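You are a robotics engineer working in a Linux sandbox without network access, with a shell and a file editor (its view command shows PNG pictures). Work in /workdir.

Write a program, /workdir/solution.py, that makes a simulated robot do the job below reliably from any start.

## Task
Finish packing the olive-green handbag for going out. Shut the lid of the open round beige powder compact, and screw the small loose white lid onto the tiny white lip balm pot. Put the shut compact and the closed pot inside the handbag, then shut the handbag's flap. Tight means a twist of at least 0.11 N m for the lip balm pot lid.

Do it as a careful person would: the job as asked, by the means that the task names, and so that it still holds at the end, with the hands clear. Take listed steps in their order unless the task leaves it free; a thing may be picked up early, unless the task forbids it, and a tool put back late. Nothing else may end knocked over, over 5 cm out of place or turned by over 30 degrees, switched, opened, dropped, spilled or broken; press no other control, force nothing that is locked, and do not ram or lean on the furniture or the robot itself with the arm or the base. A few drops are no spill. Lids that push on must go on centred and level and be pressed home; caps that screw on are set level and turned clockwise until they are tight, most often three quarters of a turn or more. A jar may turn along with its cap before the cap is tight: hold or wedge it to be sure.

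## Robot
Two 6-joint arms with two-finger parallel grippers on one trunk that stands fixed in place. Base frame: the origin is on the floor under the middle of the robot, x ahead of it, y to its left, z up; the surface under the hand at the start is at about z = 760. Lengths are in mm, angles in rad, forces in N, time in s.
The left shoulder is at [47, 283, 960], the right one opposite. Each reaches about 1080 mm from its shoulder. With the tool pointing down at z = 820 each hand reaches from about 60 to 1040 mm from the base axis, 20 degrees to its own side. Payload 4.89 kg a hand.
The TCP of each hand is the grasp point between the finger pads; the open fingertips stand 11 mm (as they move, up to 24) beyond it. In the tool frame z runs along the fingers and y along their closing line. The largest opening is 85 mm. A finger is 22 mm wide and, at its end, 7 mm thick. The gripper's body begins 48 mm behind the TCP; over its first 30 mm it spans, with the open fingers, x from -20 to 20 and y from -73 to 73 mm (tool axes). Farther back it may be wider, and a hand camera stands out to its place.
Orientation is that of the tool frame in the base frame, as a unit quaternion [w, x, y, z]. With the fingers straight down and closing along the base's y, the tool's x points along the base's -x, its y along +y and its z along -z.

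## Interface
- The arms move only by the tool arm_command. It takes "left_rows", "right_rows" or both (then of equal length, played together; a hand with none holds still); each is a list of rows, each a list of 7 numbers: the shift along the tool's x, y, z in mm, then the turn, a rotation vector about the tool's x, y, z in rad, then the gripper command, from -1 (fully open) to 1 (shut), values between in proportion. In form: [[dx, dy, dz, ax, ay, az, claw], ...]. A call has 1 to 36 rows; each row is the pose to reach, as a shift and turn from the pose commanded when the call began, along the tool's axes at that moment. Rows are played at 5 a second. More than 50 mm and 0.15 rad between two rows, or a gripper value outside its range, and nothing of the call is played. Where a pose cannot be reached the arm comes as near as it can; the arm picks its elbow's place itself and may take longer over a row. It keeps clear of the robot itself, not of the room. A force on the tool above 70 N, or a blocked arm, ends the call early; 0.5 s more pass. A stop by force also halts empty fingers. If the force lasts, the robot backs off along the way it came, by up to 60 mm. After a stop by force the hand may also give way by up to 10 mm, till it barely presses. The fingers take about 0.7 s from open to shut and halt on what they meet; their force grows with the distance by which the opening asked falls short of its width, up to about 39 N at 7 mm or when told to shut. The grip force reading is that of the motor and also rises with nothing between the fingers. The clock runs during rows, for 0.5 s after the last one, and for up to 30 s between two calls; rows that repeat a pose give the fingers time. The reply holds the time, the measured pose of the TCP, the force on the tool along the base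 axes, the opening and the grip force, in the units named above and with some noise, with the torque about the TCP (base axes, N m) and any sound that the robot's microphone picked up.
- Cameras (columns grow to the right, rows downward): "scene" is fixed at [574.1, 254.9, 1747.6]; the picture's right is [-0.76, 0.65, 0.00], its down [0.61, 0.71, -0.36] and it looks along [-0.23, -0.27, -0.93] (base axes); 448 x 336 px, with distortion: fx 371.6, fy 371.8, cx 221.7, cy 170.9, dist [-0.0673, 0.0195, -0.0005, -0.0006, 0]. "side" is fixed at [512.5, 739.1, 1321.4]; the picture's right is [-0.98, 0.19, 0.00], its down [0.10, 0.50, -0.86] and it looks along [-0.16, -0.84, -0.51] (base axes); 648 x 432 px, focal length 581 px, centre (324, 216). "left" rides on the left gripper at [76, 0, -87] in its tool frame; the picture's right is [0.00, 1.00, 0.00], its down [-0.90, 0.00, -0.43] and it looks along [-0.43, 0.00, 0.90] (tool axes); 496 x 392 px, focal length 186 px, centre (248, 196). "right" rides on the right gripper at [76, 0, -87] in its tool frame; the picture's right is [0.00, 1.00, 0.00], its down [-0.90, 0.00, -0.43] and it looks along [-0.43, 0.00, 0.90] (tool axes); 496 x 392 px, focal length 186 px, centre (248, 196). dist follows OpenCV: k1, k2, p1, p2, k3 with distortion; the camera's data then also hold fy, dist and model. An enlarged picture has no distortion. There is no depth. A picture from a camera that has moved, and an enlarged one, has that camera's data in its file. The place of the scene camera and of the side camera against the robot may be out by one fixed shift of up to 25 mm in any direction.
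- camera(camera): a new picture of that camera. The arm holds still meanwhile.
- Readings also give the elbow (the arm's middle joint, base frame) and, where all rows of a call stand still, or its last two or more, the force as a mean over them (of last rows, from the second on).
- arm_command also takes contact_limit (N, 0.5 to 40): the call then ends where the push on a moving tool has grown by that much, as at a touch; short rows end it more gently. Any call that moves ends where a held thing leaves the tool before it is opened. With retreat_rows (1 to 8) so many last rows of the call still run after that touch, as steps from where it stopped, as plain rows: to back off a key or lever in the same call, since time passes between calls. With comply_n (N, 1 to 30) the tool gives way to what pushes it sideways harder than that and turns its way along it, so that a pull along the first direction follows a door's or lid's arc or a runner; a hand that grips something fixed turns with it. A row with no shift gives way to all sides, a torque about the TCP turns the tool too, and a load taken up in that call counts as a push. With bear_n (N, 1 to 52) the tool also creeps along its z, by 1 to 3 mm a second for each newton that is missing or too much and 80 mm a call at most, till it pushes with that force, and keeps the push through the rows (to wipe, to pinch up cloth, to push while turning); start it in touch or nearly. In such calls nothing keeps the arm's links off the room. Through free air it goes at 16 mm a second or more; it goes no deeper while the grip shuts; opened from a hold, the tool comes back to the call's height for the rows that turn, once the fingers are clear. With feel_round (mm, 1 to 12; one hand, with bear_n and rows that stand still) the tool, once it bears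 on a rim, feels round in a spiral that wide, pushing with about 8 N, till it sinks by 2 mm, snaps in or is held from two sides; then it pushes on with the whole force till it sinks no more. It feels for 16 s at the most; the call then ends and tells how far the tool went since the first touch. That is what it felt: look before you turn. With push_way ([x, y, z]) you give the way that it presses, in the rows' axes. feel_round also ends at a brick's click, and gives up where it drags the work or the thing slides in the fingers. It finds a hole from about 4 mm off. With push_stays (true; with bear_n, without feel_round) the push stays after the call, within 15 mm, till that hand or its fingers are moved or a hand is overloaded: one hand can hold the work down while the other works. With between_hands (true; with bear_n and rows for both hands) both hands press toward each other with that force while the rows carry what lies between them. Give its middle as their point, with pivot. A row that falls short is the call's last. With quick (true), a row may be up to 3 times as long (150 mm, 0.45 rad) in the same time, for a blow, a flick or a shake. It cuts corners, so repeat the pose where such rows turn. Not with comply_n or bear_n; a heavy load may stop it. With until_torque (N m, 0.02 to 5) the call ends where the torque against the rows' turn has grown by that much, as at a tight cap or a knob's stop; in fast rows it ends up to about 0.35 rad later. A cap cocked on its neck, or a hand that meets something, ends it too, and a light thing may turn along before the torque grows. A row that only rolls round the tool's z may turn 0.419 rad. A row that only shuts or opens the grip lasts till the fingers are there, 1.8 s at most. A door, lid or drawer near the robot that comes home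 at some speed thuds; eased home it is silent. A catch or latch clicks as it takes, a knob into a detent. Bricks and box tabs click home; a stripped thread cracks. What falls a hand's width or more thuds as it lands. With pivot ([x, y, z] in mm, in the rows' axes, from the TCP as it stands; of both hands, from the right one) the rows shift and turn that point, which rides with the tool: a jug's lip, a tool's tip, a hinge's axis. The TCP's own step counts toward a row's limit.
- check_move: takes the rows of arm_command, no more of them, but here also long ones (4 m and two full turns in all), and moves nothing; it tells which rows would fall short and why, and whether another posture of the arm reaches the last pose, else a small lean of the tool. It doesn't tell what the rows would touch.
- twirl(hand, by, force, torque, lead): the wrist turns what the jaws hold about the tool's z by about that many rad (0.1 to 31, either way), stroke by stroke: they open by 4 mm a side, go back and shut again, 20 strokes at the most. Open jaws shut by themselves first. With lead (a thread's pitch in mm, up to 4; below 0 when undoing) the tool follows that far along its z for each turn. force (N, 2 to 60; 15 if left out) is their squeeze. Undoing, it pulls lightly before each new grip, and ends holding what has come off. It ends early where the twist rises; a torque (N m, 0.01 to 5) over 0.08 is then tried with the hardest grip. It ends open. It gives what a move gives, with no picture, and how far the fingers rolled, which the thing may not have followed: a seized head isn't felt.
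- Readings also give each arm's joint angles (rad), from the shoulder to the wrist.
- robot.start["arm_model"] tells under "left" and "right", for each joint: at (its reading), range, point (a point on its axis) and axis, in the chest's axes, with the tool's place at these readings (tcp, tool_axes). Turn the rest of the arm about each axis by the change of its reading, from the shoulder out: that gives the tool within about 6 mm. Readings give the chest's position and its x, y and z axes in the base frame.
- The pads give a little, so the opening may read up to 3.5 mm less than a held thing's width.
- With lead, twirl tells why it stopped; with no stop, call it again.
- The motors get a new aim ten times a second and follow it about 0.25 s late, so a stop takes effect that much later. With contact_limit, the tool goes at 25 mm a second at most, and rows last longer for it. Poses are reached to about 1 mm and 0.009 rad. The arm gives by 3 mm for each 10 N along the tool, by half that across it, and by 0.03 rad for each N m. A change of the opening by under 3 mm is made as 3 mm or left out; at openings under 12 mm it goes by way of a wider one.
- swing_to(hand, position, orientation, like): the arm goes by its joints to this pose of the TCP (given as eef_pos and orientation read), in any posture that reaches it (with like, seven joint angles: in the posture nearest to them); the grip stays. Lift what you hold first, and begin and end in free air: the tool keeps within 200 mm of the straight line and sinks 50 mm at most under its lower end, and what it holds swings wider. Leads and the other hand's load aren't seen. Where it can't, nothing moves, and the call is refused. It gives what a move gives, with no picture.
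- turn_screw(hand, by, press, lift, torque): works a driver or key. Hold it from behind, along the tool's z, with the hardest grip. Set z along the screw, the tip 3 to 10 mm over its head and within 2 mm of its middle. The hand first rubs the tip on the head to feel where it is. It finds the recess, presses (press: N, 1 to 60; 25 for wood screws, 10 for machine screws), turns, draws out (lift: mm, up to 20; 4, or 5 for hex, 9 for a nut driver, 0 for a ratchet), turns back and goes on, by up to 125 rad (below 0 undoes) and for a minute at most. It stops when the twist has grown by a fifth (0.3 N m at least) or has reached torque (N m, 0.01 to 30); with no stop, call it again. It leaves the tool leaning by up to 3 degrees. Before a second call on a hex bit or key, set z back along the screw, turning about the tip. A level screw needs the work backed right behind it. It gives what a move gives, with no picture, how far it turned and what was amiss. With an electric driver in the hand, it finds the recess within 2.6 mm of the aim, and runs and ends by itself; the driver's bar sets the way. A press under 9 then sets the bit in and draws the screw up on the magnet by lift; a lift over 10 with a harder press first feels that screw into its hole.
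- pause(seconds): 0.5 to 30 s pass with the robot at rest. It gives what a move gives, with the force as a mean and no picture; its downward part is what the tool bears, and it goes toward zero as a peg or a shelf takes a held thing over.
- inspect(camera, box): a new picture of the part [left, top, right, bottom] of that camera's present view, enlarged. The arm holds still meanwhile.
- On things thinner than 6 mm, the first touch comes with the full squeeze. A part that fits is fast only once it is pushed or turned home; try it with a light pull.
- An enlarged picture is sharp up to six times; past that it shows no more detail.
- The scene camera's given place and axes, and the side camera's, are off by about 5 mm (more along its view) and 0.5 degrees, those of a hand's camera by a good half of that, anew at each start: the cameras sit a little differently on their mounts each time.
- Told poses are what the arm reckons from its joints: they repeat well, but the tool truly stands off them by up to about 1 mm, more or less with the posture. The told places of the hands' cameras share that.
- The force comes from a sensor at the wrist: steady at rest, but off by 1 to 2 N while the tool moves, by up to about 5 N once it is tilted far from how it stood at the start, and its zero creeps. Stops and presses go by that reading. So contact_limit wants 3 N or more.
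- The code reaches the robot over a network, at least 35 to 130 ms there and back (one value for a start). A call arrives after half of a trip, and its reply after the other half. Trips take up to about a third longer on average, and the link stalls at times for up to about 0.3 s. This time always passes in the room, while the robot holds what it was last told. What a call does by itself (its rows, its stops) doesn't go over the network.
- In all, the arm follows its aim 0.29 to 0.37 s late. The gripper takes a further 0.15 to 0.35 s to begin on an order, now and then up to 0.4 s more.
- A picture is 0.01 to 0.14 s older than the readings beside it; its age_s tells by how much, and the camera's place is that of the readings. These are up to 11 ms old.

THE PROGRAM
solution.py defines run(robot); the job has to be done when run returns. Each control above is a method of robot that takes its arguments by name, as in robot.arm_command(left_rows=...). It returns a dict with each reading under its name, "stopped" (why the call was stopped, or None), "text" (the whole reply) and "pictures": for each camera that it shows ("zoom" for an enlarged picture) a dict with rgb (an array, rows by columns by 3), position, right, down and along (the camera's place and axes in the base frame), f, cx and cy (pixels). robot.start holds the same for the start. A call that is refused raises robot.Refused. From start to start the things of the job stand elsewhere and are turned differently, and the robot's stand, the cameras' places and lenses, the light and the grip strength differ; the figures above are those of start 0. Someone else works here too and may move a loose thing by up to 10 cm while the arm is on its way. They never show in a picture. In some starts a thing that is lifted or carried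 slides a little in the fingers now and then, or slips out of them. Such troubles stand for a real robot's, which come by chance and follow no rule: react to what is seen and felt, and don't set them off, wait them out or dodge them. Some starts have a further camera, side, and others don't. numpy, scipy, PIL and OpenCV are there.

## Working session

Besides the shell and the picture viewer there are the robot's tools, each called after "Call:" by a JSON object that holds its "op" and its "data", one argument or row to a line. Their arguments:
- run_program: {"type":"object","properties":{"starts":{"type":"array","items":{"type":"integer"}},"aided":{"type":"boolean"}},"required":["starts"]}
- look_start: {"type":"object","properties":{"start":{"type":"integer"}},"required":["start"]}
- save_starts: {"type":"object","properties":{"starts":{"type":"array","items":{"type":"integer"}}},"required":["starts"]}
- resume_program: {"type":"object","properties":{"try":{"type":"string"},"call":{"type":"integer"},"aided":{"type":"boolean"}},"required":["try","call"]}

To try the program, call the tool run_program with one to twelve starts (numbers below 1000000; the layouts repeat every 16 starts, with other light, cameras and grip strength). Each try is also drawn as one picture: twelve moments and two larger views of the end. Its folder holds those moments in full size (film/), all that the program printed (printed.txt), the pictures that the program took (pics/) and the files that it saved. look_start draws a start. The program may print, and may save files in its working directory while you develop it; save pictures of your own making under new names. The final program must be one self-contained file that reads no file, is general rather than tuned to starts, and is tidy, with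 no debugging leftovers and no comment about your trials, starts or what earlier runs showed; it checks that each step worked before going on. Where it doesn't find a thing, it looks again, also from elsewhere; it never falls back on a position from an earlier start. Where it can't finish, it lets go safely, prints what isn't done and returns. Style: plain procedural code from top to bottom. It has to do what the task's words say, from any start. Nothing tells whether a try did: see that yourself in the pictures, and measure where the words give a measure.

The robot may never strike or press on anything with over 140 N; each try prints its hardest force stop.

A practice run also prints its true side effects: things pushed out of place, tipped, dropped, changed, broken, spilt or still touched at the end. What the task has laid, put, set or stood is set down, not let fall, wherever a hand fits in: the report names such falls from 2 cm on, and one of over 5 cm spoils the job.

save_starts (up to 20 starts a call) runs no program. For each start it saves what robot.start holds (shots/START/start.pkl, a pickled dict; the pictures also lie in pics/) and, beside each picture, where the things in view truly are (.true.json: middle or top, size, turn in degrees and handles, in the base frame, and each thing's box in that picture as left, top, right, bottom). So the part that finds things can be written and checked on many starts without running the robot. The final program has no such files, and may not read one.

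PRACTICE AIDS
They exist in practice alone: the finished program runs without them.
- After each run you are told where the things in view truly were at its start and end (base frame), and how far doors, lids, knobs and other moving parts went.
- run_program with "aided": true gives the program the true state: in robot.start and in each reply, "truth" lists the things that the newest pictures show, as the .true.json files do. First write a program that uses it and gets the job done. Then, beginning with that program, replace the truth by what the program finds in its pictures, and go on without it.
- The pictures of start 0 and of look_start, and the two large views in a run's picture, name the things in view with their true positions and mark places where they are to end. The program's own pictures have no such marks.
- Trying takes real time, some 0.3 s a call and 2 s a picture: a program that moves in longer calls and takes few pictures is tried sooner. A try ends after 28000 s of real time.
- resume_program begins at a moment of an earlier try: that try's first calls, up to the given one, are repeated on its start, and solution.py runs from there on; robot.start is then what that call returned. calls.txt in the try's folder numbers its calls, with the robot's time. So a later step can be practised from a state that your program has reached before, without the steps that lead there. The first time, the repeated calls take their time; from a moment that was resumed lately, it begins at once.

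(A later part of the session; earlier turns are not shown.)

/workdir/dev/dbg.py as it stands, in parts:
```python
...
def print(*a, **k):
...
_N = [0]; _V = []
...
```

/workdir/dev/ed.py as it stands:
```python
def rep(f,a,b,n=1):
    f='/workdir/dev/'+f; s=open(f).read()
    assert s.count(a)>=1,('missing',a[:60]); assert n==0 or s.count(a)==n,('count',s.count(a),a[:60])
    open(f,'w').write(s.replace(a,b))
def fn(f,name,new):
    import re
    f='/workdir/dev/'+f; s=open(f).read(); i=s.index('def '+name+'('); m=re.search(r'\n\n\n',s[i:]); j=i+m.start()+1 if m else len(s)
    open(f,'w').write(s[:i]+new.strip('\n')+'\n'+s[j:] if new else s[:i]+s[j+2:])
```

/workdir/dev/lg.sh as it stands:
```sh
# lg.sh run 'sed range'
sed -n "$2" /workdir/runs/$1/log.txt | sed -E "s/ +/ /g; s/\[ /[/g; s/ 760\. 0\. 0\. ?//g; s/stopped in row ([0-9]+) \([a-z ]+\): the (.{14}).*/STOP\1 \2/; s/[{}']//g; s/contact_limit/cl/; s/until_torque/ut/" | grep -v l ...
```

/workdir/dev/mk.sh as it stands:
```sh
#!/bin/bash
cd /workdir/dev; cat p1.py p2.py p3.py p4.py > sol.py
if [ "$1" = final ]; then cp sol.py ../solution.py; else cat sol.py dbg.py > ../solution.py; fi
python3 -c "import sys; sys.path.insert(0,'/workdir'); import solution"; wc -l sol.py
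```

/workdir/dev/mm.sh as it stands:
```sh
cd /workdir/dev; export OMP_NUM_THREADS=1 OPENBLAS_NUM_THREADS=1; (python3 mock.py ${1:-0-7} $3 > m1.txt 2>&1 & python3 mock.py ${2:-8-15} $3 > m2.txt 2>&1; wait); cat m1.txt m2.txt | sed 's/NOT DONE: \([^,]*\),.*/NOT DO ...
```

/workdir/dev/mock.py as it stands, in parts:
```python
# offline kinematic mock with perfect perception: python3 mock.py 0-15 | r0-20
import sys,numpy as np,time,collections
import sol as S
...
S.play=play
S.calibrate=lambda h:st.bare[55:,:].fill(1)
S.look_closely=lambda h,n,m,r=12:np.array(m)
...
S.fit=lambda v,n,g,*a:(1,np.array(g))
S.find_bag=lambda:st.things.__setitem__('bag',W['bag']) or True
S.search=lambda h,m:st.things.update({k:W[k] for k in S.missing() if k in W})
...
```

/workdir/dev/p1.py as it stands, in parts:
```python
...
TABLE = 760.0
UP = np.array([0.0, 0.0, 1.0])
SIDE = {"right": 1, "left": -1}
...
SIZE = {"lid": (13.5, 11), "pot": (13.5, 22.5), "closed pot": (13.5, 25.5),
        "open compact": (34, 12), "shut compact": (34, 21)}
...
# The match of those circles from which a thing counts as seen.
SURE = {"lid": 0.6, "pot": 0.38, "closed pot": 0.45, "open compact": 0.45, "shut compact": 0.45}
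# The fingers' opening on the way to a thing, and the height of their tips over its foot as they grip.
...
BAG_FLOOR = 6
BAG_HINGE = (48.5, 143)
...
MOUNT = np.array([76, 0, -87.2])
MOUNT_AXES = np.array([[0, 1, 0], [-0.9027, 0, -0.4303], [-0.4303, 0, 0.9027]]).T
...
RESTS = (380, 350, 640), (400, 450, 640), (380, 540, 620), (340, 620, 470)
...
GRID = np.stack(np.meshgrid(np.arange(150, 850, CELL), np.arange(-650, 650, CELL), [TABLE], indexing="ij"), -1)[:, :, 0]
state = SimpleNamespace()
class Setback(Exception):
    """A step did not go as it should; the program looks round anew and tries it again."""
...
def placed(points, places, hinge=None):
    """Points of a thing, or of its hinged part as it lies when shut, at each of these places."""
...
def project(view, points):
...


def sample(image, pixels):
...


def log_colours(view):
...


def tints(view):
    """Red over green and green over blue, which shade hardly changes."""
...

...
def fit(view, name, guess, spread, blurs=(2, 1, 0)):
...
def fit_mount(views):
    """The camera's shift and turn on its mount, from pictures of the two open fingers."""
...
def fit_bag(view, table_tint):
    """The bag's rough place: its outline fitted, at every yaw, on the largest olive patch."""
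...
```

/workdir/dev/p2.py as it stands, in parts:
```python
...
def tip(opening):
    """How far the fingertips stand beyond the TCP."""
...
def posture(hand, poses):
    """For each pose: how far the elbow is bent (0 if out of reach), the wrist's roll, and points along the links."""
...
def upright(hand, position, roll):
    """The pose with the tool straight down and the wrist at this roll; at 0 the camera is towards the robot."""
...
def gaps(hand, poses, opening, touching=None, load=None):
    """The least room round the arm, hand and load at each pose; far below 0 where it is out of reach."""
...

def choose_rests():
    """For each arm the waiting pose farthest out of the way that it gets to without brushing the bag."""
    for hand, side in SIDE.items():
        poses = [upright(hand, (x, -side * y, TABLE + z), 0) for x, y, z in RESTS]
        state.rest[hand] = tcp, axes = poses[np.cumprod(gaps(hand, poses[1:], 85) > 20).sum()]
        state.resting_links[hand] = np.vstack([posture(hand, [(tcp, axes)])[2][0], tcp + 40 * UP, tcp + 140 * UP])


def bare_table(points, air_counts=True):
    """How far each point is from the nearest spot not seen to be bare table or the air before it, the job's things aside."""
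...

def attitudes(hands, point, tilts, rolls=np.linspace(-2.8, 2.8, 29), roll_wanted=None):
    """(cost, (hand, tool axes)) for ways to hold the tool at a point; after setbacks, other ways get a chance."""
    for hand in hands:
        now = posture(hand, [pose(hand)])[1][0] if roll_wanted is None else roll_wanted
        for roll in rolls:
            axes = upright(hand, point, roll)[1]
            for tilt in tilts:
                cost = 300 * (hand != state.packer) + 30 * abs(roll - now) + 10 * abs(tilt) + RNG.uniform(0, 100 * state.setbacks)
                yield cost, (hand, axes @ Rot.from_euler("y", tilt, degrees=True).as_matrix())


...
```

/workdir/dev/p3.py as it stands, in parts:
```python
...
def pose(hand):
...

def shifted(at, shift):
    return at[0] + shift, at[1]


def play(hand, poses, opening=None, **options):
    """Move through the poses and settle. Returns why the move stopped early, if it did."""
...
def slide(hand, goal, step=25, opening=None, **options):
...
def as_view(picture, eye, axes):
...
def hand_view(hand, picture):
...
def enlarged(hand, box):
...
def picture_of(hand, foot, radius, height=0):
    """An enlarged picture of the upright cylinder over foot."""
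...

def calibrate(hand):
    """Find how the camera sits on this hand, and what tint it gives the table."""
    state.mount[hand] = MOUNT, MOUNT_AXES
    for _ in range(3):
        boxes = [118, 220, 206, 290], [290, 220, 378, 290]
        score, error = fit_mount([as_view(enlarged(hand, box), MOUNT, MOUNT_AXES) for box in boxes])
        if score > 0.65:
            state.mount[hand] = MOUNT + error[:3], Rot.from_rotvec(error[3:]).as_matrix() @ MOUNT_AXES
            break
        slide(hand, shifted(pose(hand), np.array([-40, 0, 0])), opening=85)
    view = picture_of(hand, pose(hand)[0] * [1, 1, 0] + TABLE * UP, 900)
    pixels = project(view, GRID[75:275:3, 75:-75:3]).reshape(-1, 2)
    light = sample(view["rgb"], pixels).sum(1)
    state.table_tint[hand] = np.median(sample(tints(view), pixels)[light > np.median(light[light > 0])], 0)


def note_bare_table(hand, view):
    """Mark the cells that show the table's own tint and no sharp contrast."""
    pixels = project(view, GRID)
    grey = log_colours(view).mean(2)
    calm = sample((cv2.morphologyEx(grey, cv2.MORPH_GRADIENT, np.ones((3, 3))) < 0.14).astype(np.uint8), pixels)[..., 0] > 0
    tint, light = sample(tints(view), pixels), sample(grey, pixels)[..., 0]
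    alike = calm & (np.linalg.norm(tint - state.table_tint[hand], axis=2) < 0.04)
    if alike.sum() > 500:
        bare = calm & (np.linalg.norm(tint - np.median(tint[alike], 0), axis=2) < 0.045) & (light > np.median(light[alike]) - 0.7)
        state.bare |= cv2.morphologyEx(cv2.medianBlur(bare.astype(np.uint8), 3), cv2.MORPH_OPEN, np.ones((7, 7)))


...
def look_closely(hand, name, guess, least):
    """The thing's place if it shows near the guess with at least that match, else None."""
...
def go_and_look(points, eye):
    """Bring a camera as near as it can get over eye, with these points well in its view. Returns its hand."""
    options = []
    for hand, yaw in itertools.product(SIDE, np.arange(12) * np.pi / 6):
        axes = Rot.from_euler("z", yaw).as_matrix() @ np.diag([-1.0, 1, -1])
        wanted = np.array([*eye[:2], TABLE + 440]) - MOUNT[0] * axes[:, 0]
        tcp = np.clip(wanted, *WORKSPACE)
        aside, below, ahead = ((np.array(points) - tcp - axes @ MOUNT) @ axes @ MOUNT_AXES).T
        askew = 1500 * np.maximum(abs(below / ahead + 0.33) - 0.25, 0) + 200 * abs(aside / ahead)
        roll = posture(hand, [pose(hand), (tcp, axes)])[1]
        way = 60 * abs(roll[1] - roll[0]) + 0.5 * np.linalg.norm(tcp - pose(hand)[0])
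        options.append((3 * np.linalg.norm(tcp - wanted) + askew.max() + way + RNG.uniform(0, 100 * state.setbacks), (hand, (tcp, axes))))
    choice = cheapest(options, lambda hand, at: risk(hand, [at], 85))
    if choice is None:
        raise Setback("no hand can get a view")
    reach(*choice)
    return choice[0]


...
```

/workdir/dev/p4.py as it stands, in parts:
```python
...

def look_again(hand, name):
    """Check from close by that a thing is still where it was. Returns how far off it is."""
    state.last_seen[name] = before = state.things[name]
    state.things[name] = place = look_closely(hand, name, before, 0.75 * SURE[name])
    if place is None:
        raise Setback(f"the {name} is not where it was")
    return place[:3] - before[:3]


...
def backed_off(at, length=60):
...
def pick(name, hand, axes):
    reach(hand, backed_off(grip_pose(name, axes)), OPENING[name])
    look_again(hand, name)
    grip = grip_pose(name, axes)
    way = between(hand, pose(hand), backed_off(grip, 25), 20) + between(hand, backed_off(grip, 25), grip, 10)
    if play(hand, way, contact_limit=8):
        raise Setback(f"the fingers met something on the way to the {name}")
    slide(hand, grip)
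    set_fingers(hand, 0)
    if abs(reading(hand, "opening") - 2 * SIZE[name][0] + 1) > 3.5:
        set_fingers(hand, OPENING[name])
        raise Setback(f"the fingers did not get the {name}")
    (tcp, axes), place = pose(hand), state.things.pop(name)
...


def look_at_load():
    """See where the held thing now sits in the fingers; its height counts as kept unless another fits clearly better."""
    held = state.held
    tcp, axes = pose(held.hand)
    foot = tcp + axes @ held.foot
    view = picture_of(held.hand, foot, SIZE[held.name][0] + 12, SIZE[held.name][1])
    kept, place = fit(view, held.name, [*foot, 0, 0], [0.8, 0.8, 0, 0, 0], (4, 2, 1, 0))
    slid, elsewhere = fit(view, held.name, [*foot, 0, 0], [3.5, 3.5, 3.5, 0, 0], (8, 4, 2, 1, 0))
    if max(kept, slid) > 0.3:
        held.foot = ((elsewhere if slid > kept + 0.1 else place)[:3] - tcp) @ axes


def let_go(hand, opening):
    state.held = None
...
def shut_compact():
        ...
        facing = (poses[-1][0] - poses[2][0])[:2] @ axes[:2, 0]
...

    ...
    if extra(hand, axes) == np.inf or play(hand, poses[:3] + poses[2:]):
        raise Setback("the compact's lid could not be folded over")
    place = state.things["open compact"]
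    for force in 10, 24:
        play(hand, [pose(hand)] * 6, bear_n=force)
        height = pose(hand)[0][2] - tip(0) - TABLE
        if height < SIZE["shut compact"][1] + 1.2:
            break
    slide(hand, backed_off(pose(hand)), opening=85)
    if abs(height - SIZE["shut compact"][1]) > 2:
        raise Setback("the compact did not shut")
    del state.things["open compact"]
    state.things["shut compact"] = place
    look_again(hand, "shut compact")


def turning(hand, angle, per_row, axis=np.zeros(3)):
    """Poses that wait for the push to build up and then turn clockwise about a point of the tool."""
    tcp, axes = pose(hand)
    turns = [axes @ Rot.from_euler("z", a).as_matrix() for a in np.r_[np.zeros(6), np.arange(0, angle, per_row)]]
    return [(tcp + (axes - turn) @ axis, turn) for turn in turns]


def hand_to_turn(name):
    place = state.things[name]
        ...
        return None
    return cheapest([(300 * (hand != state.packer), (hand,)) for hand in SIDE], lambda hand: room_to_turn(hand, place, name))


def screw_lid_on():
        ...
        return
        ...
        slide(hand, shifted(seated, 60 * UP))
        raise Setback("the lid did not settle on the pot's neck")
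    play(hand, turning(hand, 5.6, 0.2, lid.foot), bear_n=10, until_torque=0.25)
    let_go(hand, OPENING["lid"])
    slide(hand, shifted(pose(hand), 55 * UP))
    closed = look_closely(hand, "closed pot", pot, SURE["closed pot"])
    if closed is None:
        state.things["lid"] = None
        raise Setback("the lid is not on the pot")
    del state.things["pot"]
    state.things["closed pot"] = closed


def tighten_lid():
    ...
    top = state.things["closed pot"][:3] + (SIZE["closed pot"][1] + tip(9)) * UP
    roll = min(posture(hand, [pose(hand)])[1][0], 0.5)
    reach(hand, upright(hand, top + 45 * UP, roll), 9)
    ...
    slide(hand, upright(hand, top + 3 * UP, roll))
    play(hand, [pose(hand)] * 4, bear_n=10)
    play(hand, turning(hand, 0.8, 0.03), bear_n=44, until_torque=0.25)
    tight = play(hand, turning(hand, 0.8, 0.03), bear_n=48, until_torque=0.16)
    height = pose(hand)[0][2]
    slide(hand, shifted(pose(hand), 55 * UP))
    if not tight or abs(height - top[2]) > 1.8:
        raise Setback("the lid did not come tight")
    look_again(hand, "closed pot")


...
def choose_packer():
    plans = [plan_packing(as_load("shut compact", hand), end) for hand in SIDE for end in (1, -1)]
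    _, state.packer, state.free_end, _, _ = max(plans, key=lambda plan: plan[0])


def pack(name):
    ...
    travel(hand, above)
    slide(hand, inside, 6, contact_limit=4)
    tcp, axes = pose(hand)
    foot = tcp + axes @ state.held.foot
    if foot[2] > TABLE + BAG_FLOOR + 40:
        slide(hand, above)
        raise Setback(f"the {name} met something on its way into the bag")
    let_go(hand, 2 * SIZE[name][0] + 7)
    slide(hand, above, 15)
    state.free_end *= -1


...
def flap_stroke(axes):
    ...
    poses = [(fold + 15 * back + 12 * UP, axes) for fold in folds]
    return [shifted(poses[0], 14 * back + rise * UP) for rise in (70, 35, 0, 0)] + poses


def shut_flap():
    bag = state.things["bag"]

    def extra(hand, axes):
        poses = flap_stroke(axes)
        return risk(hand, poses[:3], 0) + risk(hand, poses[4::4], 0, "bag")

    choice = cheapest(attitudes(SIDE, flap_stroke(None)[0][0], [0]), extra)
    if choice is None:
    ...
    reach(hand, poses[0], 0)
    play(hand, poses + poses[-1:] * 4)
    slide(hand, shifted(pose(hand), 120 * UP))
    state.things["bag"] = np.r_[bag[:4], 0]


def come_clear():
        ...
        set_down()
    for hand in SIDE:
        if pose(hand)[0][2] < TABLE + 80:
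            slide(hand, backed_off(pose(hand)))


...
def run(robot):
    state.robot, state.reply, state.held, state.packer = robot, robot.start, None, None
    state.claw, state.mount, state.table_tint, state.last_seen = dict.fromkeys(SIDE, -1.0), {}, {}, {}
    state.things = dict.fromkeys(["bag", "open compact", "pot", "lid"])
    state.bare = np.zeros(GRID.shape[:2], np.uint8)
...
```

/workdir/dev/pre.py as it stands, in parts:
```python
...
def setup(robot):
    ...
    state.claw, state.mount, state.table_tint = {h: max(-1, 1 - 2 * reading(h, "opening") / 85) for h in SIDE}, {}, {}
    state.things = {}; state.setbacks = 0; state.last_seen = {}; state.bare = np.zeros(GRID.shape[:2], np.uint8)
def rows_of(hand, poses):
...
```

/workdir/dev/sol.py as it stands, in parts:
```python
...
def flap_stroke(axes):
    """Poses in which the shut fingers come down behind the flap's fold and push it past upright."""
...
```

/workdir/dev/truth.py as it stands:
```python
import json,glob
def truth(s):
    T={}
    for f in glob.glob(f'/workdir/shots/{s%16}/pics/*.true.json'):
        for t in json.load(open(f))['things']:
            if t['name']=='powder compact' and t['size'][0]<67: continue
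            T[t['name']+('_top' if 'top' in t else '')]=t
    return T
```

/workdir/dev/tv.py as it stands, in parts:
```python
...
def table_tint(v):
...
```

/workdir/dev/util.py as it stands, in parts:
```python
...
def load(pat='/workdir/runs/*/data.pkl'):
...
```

```bash
cd /workdir/dev; cat > e1.py <<'EOF'
from ed import rep,fn
rep('p1.py','"pot": 0.38,','"pot": 0.4,')
fn('p2.py','choose_rests','''
def choose_rests():
    """For each arm the waiting pose farthest out of the way that it gets to without brushing the bag."""
    for hand, side in SIDE.items():
        poses = [upright(hand, (x, -side * y, TABLE + z), 0) for x, y, z in RESTS]
        clear = (gaps(hand, poses[1:], 85) > 20) & (state.things["bag"] is not None)
        state.rest[hand] = tcp, axes = poses[np.cumprod(clear).sum()]
        state.resting_links[hand] = np.vstack([posture(hand, [(tcp, axes)])[2][0], tcp + 40 * UP, tcp + 140 * UP])
''')
rep('p2.py','''def attitudes(hands''','''def reluctance(hand):
    """The cost of changing hands, and of working with a hand whose camera is dazzled."""
    return 300 * (hand != state.packer) + 3000 * state.dazzled[hand]


def attitudes(hands''')
rep('p2.py','cost = 300 * (hand != state.packer) + 30','cost = reluctance(hand) + 30')
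rep('p4.py','[(300 * (hand != state.packer), (hand,)) for hand in SIDE]','[(reluctance(hand), (hand,)) for hand in SIDE]')
rep('p4.py','key=lambda plan: plan[0])','key=lambda plan: plan[0] - 10 * state.dazzled[plan[1]])')
fn('p3.py','calibrate','''
def calibrate(hand):
    """Find how the camera sits on this hand and how it shows the table. Returns its rough fit of the bag."""
    state.mount[hand] = MOUNT, MOUNT_AXES
    for _ in range(3):
        boxes = [118, 220, 206, 290], [290, 220, 378, 290]
        score, error = fit_mount([as_view(enlarged(hand, box), MOUNT, MOUNT_AXES) for box in boxes])
        if score > 0.65:
            state.mount[hand] = MOUNT + error[:3], Rot.from_rotvec(error[3:]).as_matrix() @ MOUNT_AXES
            break
        slide(hand, shifted(pose(hand), np.array([-40, 0, 0])), opening=85)
    view = picture_of(hand, pose(hand)[0] * [1, 1, 0] + TABLE * UP, 900)
    pixels = project(view, GRID[75:275:3, 75:-75:3]).reshape(-1, 2)
    light = sample(view["rgb"], pixels).max(1)
    state.table_tint[hand] = np.median(sample(tints(view), pixels)[light >= np.median(light[light > 0])], 0)
    state.dazzled[hand] = np.mean(light[light > 0] > 251) > 0.4
    return fit_bag(view, state.table_tint[hand])
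''')
fn('p3.py','note_bare_table','''
def note_bare_table(hand, view, middle, radius):
    """Mark the cells round middle that show the table's own tint and no sharp contrast."""
    pixels = project(view, GRID)
    grey = log_colours(view).mean(2)
    calm = sample((cv2.morphologyEx(grey, cv2.MORPH_GRADIENT, np.ones((3, 3))) < 0.14).astype(np.uint8), pixels)[..., 0] > 0
    calm &= np.linalg.norm(GRID - middle[:3], axis=2) < radius
    tint, light = sample(tints(view), pixels), sample(grey, pixels)[..., 0]
    alike = calm & (np.linalg.norm(tint - state.table_tint[hand], axis=2) < 0.04)
    if alike.sum() > 500:
        bare = calm & (np.linalg.norm(tint - np.median(tint[alike], 0), axis=2) < 0.045) & (light > np.median(light[alike]) - 0.7)
        state.bare |= cv2.morphologyEx(cv2.medianBlur(bare.astype(np.uint8), 3), cv2.MORPH_OPEN, np.ones((7, 7)))
''')
rep('p3.py','''    note_bare_table(hand, view)
    score''','''    note_bare_table(hand, view, guess, radius + 20)
    score''')
rep('p3.py','''        note_bare_table(hand, view)
''','''        note_bare_table(hand, view, middle, 260)
''')
rep('p3.py','''0.5 * np.linalg.norm(tcp - pose(hand)[0])''','''0.5 * np.linalg.norm(tcp - pose(hand)[0]) + 3000 * state.dazzled[hand]''')
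fn('p4.py','look_again','''
def lost(name, why):
    """A setback after which this thing has to be looked for."""
    state.last_seen[name], state.things[name] = state.things[name], None
    return Setback(why)


def look_again(hand, name):
    """Check from close by that a thing is still where it was. Returns how far off it is."""
    before = state.things[name]
    place = look_closely(hand, name, before, 0.75 * SURE[name])
    if place is not None:
        state.things[name] = place
    elif not state.dazzled[hand]:
        raise lost(name, f"the {name} is not where it was")
    return state.things[name][:3] - before[:3]
''')
rep('p4.py','raise Setback(f"the fingers met something on the way to the {name}")','raise lost(name, f"the fingers met something on the way to the {name}")')
rep('p4.py','''        raise Setback(f"the fingers did not get the {name}")''','''        slide(hand, backed_off(grip))
        raise lost(name, f"the fingers did not get the {name}")''')
fn('p4.py','look_at_load','''
def look_at_load():
    """See where the held thing now sits in the fingers; its height counts as kept unless another fits clearly better."""
    held = state.held
    tcp, axes = pose(held.hand)
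    view = picture_of(held.hand, tcp + axes @ held.foot, SIZE[held.name][0] + 12, SIZE[held.name][1])
    view["eye"], view["axes"] = (held.axes @ part for part in state.mount[held.hand])
    guess = [*held.axes @ held.foot, 0, 0]
    kept, place = fit(view, held.name, guess, [0.8, 0.8, 0, 0, 0], (4, 2, 1, 0))
    slid, elsewhere = fit(view, held.name, guess, [3.5, 3.5, 3.5, 0, 0], (8, 4, 2, 1, 0))
    if max(kept, slid) > 0.3:
        held.foot = (elsewhere if slid > kept + 0.1 else place)[:3] @ held.axes
''')
rep('p4.py','''        raise Setback("the compact's lid could not be folded over")
    place = state.things["open compact"]
    for force in 10, 24:
        play(hand, [pose(hand)] * 6, bear_n=force)
        height = pose(hand)[0][2] - tip(0) - TABLE
        if height < SIZE["shut compact"][1] + 1.2:
            break
    slide(hand, backed_off(pose(hand)), opening=85)
    if abs(height - SIZE["shut compact"][1]) > 2:
        raise Setback("the compact did not shut")
    del state.things["open compact"]
    state.things["shut compact"] = place
''','''        raise lost("open compact", "the compact's lid could not be folded over")
    for force in 10, 24:
        play(hand, [pose(hand)] * 6, bear_n=force)
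        height = pose(hand)[0][2] - tip(0) - TABLE
        if height < SIZE["shut compact"][1] + 1.2:
            break
    slide(hand, backed_off(pose(hand)), opening=85)
    if abs(height - SIZE["shut compact"][1]) > 2:
        raise lost("open compact", "the compact did not shut")
    state.things["shut compact"] = state.things.pop("open compact")
''')
fn('p4.py','turning','''
def turning(hand, angle, per_row, axis=np.zeros(3)):
    """Poses that wait for the push to build up and then turn about a point of the tool, clockwise if the angle is positive."""
    tcp, axes = pose(hand)
    angles = np.r_[np.zeros(6), np.linspace(0, angle, int(abs(angle) / per_row) + 1)]
    turns = [axes @ Rot.from_euler("z", a).as_matrix() for a in angles]
    return [(tcp + (axes - turn) @ axis, turn) for turn in turns]
''')
rep('p4.py','''        raise Setback("the lid did not settle on the pot's neck")
    play(hand, turning(hand, 5.6, 0.2, lid.foot), bear_n=10, until_torque=0.25)
''','''        raise lost("pot", "the lid did not settle on the pot's neck")
    height = pose(hand)[0][2]
    play(hand, turning(hand, 5.5, 0.2, lid.foot), bear_n=10, until_torque=0.25)
    if pose(hand)[0][2] > height - 1.2:
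        play(hand, turning(hand, -2.85 - wrist_roll(hand), 0.2, lid.foot), bear_n=10)
        slide(hand, shifted(pose(hand), 60 * UP))
        raise lost("pot", "the lid's thread did not take")
''')
rep('p4.py','''    closed = look_closely(hand, "closed pot", pot, SURE["closed pot"])
    if closed is None:
        state.things["lid"] = None
        raise Setback("the lid is not on the pot")
    del state.things["pot"]
    state.things["closed pot"] = closed
''','''    state.things["closed pot"] = state.things.pop("pot")
    look_again(hand, "closed pot")
''')
rep('p4.py','roll = min(posture(hand, [pose(hand)])[1][0], 0.5)','roll = min(wrist_roll(hand), 0.5)')
rep('p2.py','now = posture(hand, [pose(hand)])[1][0] if','now = wrist_roll(hand) if')
rep('p3.py','''def shifted(at''','''def wrist_roll(hand):
    return posture(hand, [pose(hand)])[1][0]


def shifted(at''')
rep('p4.py','''    play(hand, [pose(hand)] * 4, bear_n=10)
''','''    play(hand, [pose(hand)] * 4, bear_n=10)
    if abs(pose(hand)[0][2] - top[2]) > 3:
        raise lost("closed pot", "the fingertips did not meet the lid")
''')
rep('p4.py','raise Setback("the lid did not come tight")','raise lost("closed pot", "the lid did not come tight")')
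rep('p4.py','''    slide(hand, inside, 6, contact_limit=4)
    tcp, axes = pose(hand)
    foot = tcp + axes @ state.held.foot
    if foot[2] > TABLE + BAG_FLOOR + 40:
        slide(hand, above)
        raise Setback(f"the {name} met something on its way into the bag")
    let_go(hand, 2 * SIZE[name][0] + 7)
    slide(hand, above, 15)
''','''    try:
        slide(hand, inside, 6, contact_limit=4)
        tcp, axes = pose(hand)
        if (tcp + axes @ state.held.foot)[2] > TABLE + BAG_FLOOR + 40:
            raise Setback(f"the {name} met something on its way into the bag")
        let_go(hand, 2 * SIZE[name][0] + 7)
    finally:
        slide(hand, above, 15)
''')
rep('p4.py','''    for hand in SIDE:
        calibrate(hand)
''','''    state.rest, state.resting_links = {}, dict.fromkeys(SIDE, np.zeros((0, 3)))
    score, bag = max((calibrate(hand) for hand in SIDE), key=lambda f: f[0])
    state.things["bag"] = bag if score > 0.3 else None
    choose_rests()
''')
rep('p4.py','''    state.claw, state.mount, state.table_tint, state.last_seen = dict.fromkeys(SIDE, -1.0), {}, {}, {}
''','''    state.claw, state.mount, state.table_tint, state.dazzled, state.last_seen = dict.fromkeys(SIDE, -1.0), {}, {}, {}, {}
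''')
rep('pre.py',"state.things = {};","state.things = {'bag': None}; state.dazzled = dict.fromkeys(SIDE, False); state.rest, state.resting_links = {}, dict.fromkeys(SIDE, np.zeros((0, 3))); choose_rests();")
rep('mock.py',"S.calibrate=lambda h:st.bare[55:,:].fill(1)","S.calibrate=lambda h:st.bare[55:,:].fill(1) or st.dazzled.update({h:h==os.environ.get('DZ')}) or (1,W['bag'])")
rep('mock.py',"import sys,","import os,sys,")
rep('mock.py',"W['bag']) or True","W['bag']) or S.choose_rests() or 'left'")
EOF
python3 e1.py && ./mk.sh && cat > rb.py <<'EOF'
# rough bag from start pictures
import pickle,glob,numpy as np,sys
import sol as S
from truth import truth
st=S.state
for s in list(range(16))+list(range(100,132))+[46]:
    r=pickle.load(open(f'../shots/{s}/start.pkl','rb')); st.reply=r; st.mount={h:(S.MOUNT,S.MOUNT_AXES) for h in S.SIDE}
    b=truth(s)['olive handbag_top']; out=[]
    for h in S.SIDE:
        view=S.hand_view(h,r['pictures'][h]); pixels=S.project(view,S.GRID[75:275:3,75:-75:3]).reshape(-1,2); light=S.sample(view['rgb'],pixels).max(1)
        tt=np.median(S.sample(S.tints(view),pixels)[light>=np.median(light[light>0])],0)
        sc,p=S.fit_bag(view,tt); dz=np.mean(light[light>0]>251)
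        out.append((round(sc,2),h[0],int(np.linalg.norm(p[:2]-b['top'][:2])) if p is not None else -1,int((np.degrees(p[3])-b['yaw']+180)%360-180) if p is not None else 0,round(dz,2)))
    m=max(out)
    print(s,m[:4] if m[0]<.4 or m[2]>15 else 'ok',[(o[1],o[4]) for o in out if o[4]>.05] or '',end='; ',flush=True)
EOF
OMP_NUM_THREADS=1 python3 rb.py
```

```text
1056 sol.py
0 ok ; 1 ok ; 2 ok ; 3 ok ; 4 ok ; 5 ok ; 6 ok ; 7 (0.35, 'r', 2, 0) ; 8 ok ; 9 ok ; 10 ok ; 11 ok ; 12 (0.38, 'l', 4, 0) ; 13 ok ; 14 ok ; 15 (0.33, 'l', 2, 0) ; 100 ok ; 101 ok ; 102 ok ; 103 ok ; 104 ok ; 105 ok ; 106 ok ; 107 ok ; 108 (0.34, 'l', 2, 0) ; 109 ok ; 110 ok ; 111 ok ; 112 ok ; 113 ok ; 114 ok ; 115 ok ; 116 ok ; 117 ok ; 118 ok ; 119 ok ; 120 ok ; 121 ok ; 122 ok ; 123 ok ; 124 ok ; 125 ok ; 126 ok ; 127 (0.34, 'l', 2, 0) ; 128 ok ; 129 ok ; 130 ok ; 131 ok ; 46 ok [('r', np.float64(0.75))]; 
```

```bash
cd /workdir/dev; cat > e2.py <<'EOF'
from ed import rep,fn
rep('p4.py','''def shut_flap():''','''def flap_feels_shut(hand, axes):
    """Press on the flap's top beside the handle, which sends the catch home, and feel how high it lies."""
    top = placed([85, -25, BAG_HINGE[1] + 3 + tip(0)], [state.things["bag"]])[0], axes
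    slide(hand, shifted(top, 200 * UP))
    touched = slide(hand, shifted(top, -12 * UP), 4, contact_limit=5)
    height = pose(hand)[0][2]
    slide(hand, shifted(top, 200 * UP))
    return touched and abs(height - top[0][2]) < 6


def shut_flap():''')
rep('p4.py','''    play(hand, poses + poses[-1:] * 4)
    slide(hand, shifted(pose(hand), 120 * UP))
''','''    if play(hand, poses[:3], contact_limit=4):
        slide(hand, poses[0])
        raise Setback("the fingers met something behind the flap")
    play(hand, poses[3:] + poses[-1:] * 4)
    clicked = "click" in str(state.reply.get("heard"))
    slide(hand, shifted(pose(hand), 120 * UP))
    if not (clicked or flap_feels_shut(hand, axes)):
        raise Setback("the flap did not shut")
''')
rep('p4.py','for rise in (70, 35, 0, 0)]','for rise in (70, 35, 0)]')
rep('p4.py','poses[4::4], 0, "bag")','poses[3::4], 0, "bag")')
EOF
python3 e2.py; cat >> dbg.py <<'EOF'
_sf = shut_flap
def shut_flap():
    if not state.setbacks:
        b = state.things['bag']; h = go_and_look([b[:3]], b[:3]); picture_of(h, b[:3], 120, 140); print('INBAG', _N[0])
    _sf()
EOF
./mk.sh; sh mm.sh
```

```text
1072 sol.py
/workdir/dev/sol.py:371: RuntimeWarning: overflow encountered in multiply
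  room = CELL * cv2.distanceTransform(bare, cv2.DIST_L2, 3)
0 left t7 cpu22 SETBACK: NO HAND GETS AT THE OPEN COMPACTx6 NOT DONE: SHUTTING THE COMPACT
1 left t7 cpu20 SETBACK: NO HAND GETS AT THE OPEN COMPACTx6 NOT DONE: SHUTTING THE COMPACT
2 left t7 cpu20 SETBACK: NO HAND GETS AT THE OPEN COMPACTx6 NOT DONE: SHUTTING THE COMPACT
3 left t7 cpu19 SETBACK: NO HAND GETS AT THE OPEN COMPACTx6 NOT DONE: SHUTTING THE COMPACT
4 right t7 cpu21 SETBACK: NO HAND GETS AT THE OPEN COMPACTx6 NOT DONE: SHUTTING THE COMPACT
5 left t7 cpu20 SETBACK: NO HAND GETS AT THE OPEN COMPACTx6 NOT DONE: SHUTTING THE COMPACT
6 right t7 cpu20 SETBACK: NO HAND GETS AT THE OPEN COMPACTx6 NOT DONE: SHUTTING THE COMPACT
7 right t7 cpu22 SETBACK: NO HAND GETS AT THE OPEN COMPACTx6 NOT DONE: SHUTTING THE COMPACT
/workdir/dev/sol.py:371: RuntimeWarning: overflow encountered in multiply
  room = CELL * cv2.distanceTransform(bare, cv2.DIST_L2, 3)
8 left t7 cpu19 SETBACK: NO HAND GETS AT THE OPEN COMPACTx6 NOT DONE: SHUTTING THE COMPACT
9 left t7 cpu21 SETBACK: NO HAND GETS AT THE OPEN COMPACTx6 NOT DONE: SHUTTING THE COMPACT
10 right t7 cpu21 SETBACK: NO HAND GETS AT THE OPEN COMPACTx6 NOT DONE: SHUTTING THE COMPACT
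11 right t7 cpu19 SETBACK: NO HAND GETS AT THE OPEN COMPACTx6 NOT DONE: SHUTTING THE COMPACT
12 left t7 cpu22 SETBACK: NO HAND GETS AT THE OPEN COMPACTx6 NOT DONE: SHUTTING THE COMPACT
13 left t7 cpu21 SETBACK: NO HAND GETS AT THE OPEN COMPACTx6 NOT DONE: SHUTTING THE COMPACT
14 left t7 cpu14 SETBACK: NO HAND GETS AT THE OPEN COMPACTx6 NOT DONE: SHUTTING THE COMPACT
15 left t7 cpu18 SETBACK: NO HAND GETS AT THE OPEN COMPACTx6 NOT DONE: SHUTTING THE COMPACT
```

```bash
cd /workdir/dev; sed -i 's/st.bare\[55:,:\]/st.bare[55:-1,:]/' mock.py; sh mm.sh
```

```text
0 left t157 cpu14 lid:l0>(312,-124,14) shut compact:l0>(543,164,22) closed pot:l0>(597,198,6)
1 left t185 cpu17 lid:l30>(490,-290,-3) lid:l0>(350,-224,14) shut compact:l0>(467,126,22) closed pot:l0>(525,104,6)
2 left t210 cpu17 open compact:l10>(390,-130,-3) lid:l10>(330,-30,-3) lid:l0>(457,-308,14) shut compact:l0>(574,136,23) closed pot:l0>(536,197,10)
3 left t186 cpu17 lid:l0>(366,-104,14) shut compact:l30>(670,-90,-3) shut compact:l0>(444,208,22) closed pot:l0>(426,144,8)
4 right t159 cpu14 lid:r0>(428,-88,14) shut compact:r0>(545,71,24) closed pot:r0>(605,110,6)
5 left t156 cpu14 lid:l0>(324,-108,14) shut compact:l0>(560,203,21) closed pot:l0>(616,246,6)
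6 right t186 cpu15 open compact:r0>(350,-230,-3) lid:r0>(528,-270,14) shut compact:r0>(559,123,22) closed pot:r0>(570,188,12)
7 right t147 cpu14 lid:r0>(295,-69,14) shut compact:r0>(344,318,23) closed pot:r0>(408,333,6) SETBACK: NO HAND GETS BEHIND THE FLAPx6 NOT DONE: SHUTTING THE FLAP
8 left t202 cpu17 lid:r0>(644,-204,14) shut compact:l20>(470,-210,-3) shut compact:l0>(443,87,24) closed pot:l20>(590,-230,-3) closed pot:l0>(421,145,8)
9 right t164 cpu15 lid:r0>(378,-286,14) shut compact:r0>(623,63,22) closed pot:r0>(567,102,7)
10 right t158 cpu15 lid:r0>(423,-124,14) shut compact:r0>(380,32,22) closed pot:r0>(443,51,6)
11 right t187 cpu15 open compact:r10>(410,-90,-3) lid:r0>(313,-242,14) shut compact:r0>(524,129,22) closed pot:r0>(533,197,11)
12 left t156 cpu15 lid:l0>(362,85,14) shut compact:l0>(646,151,27) closed pot:l0>(634,218,16)
13 left t159 cpu15 lid:l0>(455,-76,14) shut compact:l0>(638,164,23) closed pot:l0>(697,184,7)
14 left t213 cpu20 open compact:r40>(370,-210,-3) lid:l20>(330,-110,-3) lid:l0>(489,-256,14) shut compact:l0>(603,116,22) closed pot:l0>(538,138,7)
15 left t242 cpu20 open compact:l30>(630,-110,-3) pot:l50>(370,-290,-3) lid:r30>(530,-230,-3) lid:l0>(370,-290,14) shut compact:l0>(390,58,22) closed pot:l0>(331,81,6)
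```

```bash
cd /workdir/dev; sh lg.sh 023_start39 '/===== shut_flap/,$p'; cat > t.py <<'EOF'
import sol as S, numpy as np
from truth import truth
st=S.state; b=truth(7)['olive handbag_top']
st.things={'bag':np.array([*b['top'][:2],760,np.radians(b['yaw']),S.FLAP_OPEN])}; print(st.things)
st.rest={}; st.resting_links=dict.fromkeys(S.SIDE,np.zeros((0,3))); S.choose_rests(); print({h:st.rest[h][0] for h in S.SIDE})
p=S.flap_stroke(None)[0][0]; print(p)
for rl in 1,0:
  if not rl: st.resting_links=dict.fromkeys(S.SIDE,np.zeros((0,3)))
  for h in S.SIDE:
    for r in -2,0,2:
        ax=S.upright(h,p,r)[1]; P=S.flap_stroke(ax)
        print(h,r,S.gaps(h,P[:3],0).round(),S.gaps(h,P[3::4],0,'bag').round(),S.posture(h,P[:3])[0].round(2))
EOF
python3 t.py
```

```text
===== shut_flap bag: [379.1 352.4 760. 21.3 150. ]
#103 t232 r 26 ([337.1 -621.4 1226.5] R(yaw-58 tilt0)) F [-0.5, -0.1, -0.2] Mz -0.01 o 33.9 
#104 t235 l 3 ([341.4 620.5 1230.1] R(yaw58 tilt0)) F [0.0, 0.0, -0.2] Mz -0.01 o 0.0 
#105 t238 l 10 ([318.7 506.1 1035. ] R(yaw104 tilt0)) F [0.0, 0.2, -0.2] Mz 0.01 o 0.0 
#106 t244 l 26 ([367.5 382.7 1011.9] R(yaw104 tilt0)) F [-0.3, 0.0, -0.2] Mz 0.0 o 0.0 click
#107 t247 l 5 ([366.8 382.4 1131.7] R(yaw104 tilt0)) F [-0.2, -0.2, -0.5] Mz -0.02 o 0.0 
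#108 t250 l 10 ([338.5 620.3 1230.4] R(yaw58 tilt0)) F [0.5, -0.4, -0.3] Mz -0.01 o 0.0 
The handbag is packed and shut.
{'bag': array([3.72000000e+02, 3.34000000e+02, 7.60000000e+02, 5.58505361e-01,
       2.61799388e+00])}
{'right': array([ 340., -620., 1230.]), 'left': array([ 400.,  450., 1400.])}
[ 284.579979    473.90127814 1035.5       ]
right -2 [-99. -99. -99.] [-99. -99. -99.  71.  83.] [0. 0. 0.]
right 0 [-99. -99. -99.] [-99. -99. -99.  71.  83.] [0. 0. 0.]
right 2 [-99. -99. -99.] [-99. -99. -99.  71.  83.] [0. 0. 0.]
left -2 [-6. -6. -6.] [90. 90. 90. 90. 90.] [2.32 2.4  2.49]
left 0 [-6. -6. -6.] [49. 73. 90. 90. 90.] [2.32 2.4  2.49]
left 2 [-6. -6. -6.] [90. 90. 90. 90. 90.] [2.32 2.4  2.49]
right -2 [-99. -99. -99.] [-99. -99. -99.  90.  90.] [0. 0. 0.]
right 0 [-99. -99. -99.] [-99. -99. -99.  90.  90.] [0. 0. 0.]
right 2 [-99. -99. -99.] [-99. -99. -99.  90.  90.] [0. 0. 0.]
left -2 [-6. -6. -6.] [90. 90. 90. 90. 90.] [2.32 2.4  2.49]
left 0 [-6. -6. -6.] [49. 73. 90. 90. 90.] [2.32 2.4  2.49]
left 2 [-6. -6. -6.] [90. 90. 90. 90. 90.] [2.32 2.4  2.49]
```

```bash
cd /workdir/dev; python3 - <<'EOF'
from ed import rep
rep('p4.py','flap_stroke(None)[0][0], [0])','flap_stroke(None)[0][0], range(-20, 21, 10))')
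EOF
./mk.sh; sh mm.sh 7-7 r0-0;  sh mm.sh r1-12 r13-24 q
```

```text
1072 sol.py
7 right t164 cpu16 lid:r0>(295,-69,14) shut compact:r0>(344,316,23) closed pot:r0>(411,337,6)
0 left t177 cpu18 pot:l40>(350,-150,-3) lid:l0>(350,-150,14) shut compact:l0>(522,120,22) closed pot:l0>(596,141,10)
21 right t163 cpu13 lid:r0>(445,-281,14) shut compact:r0>(595,189,22) closed pot:r0>(611,254,12) UNREACH
```

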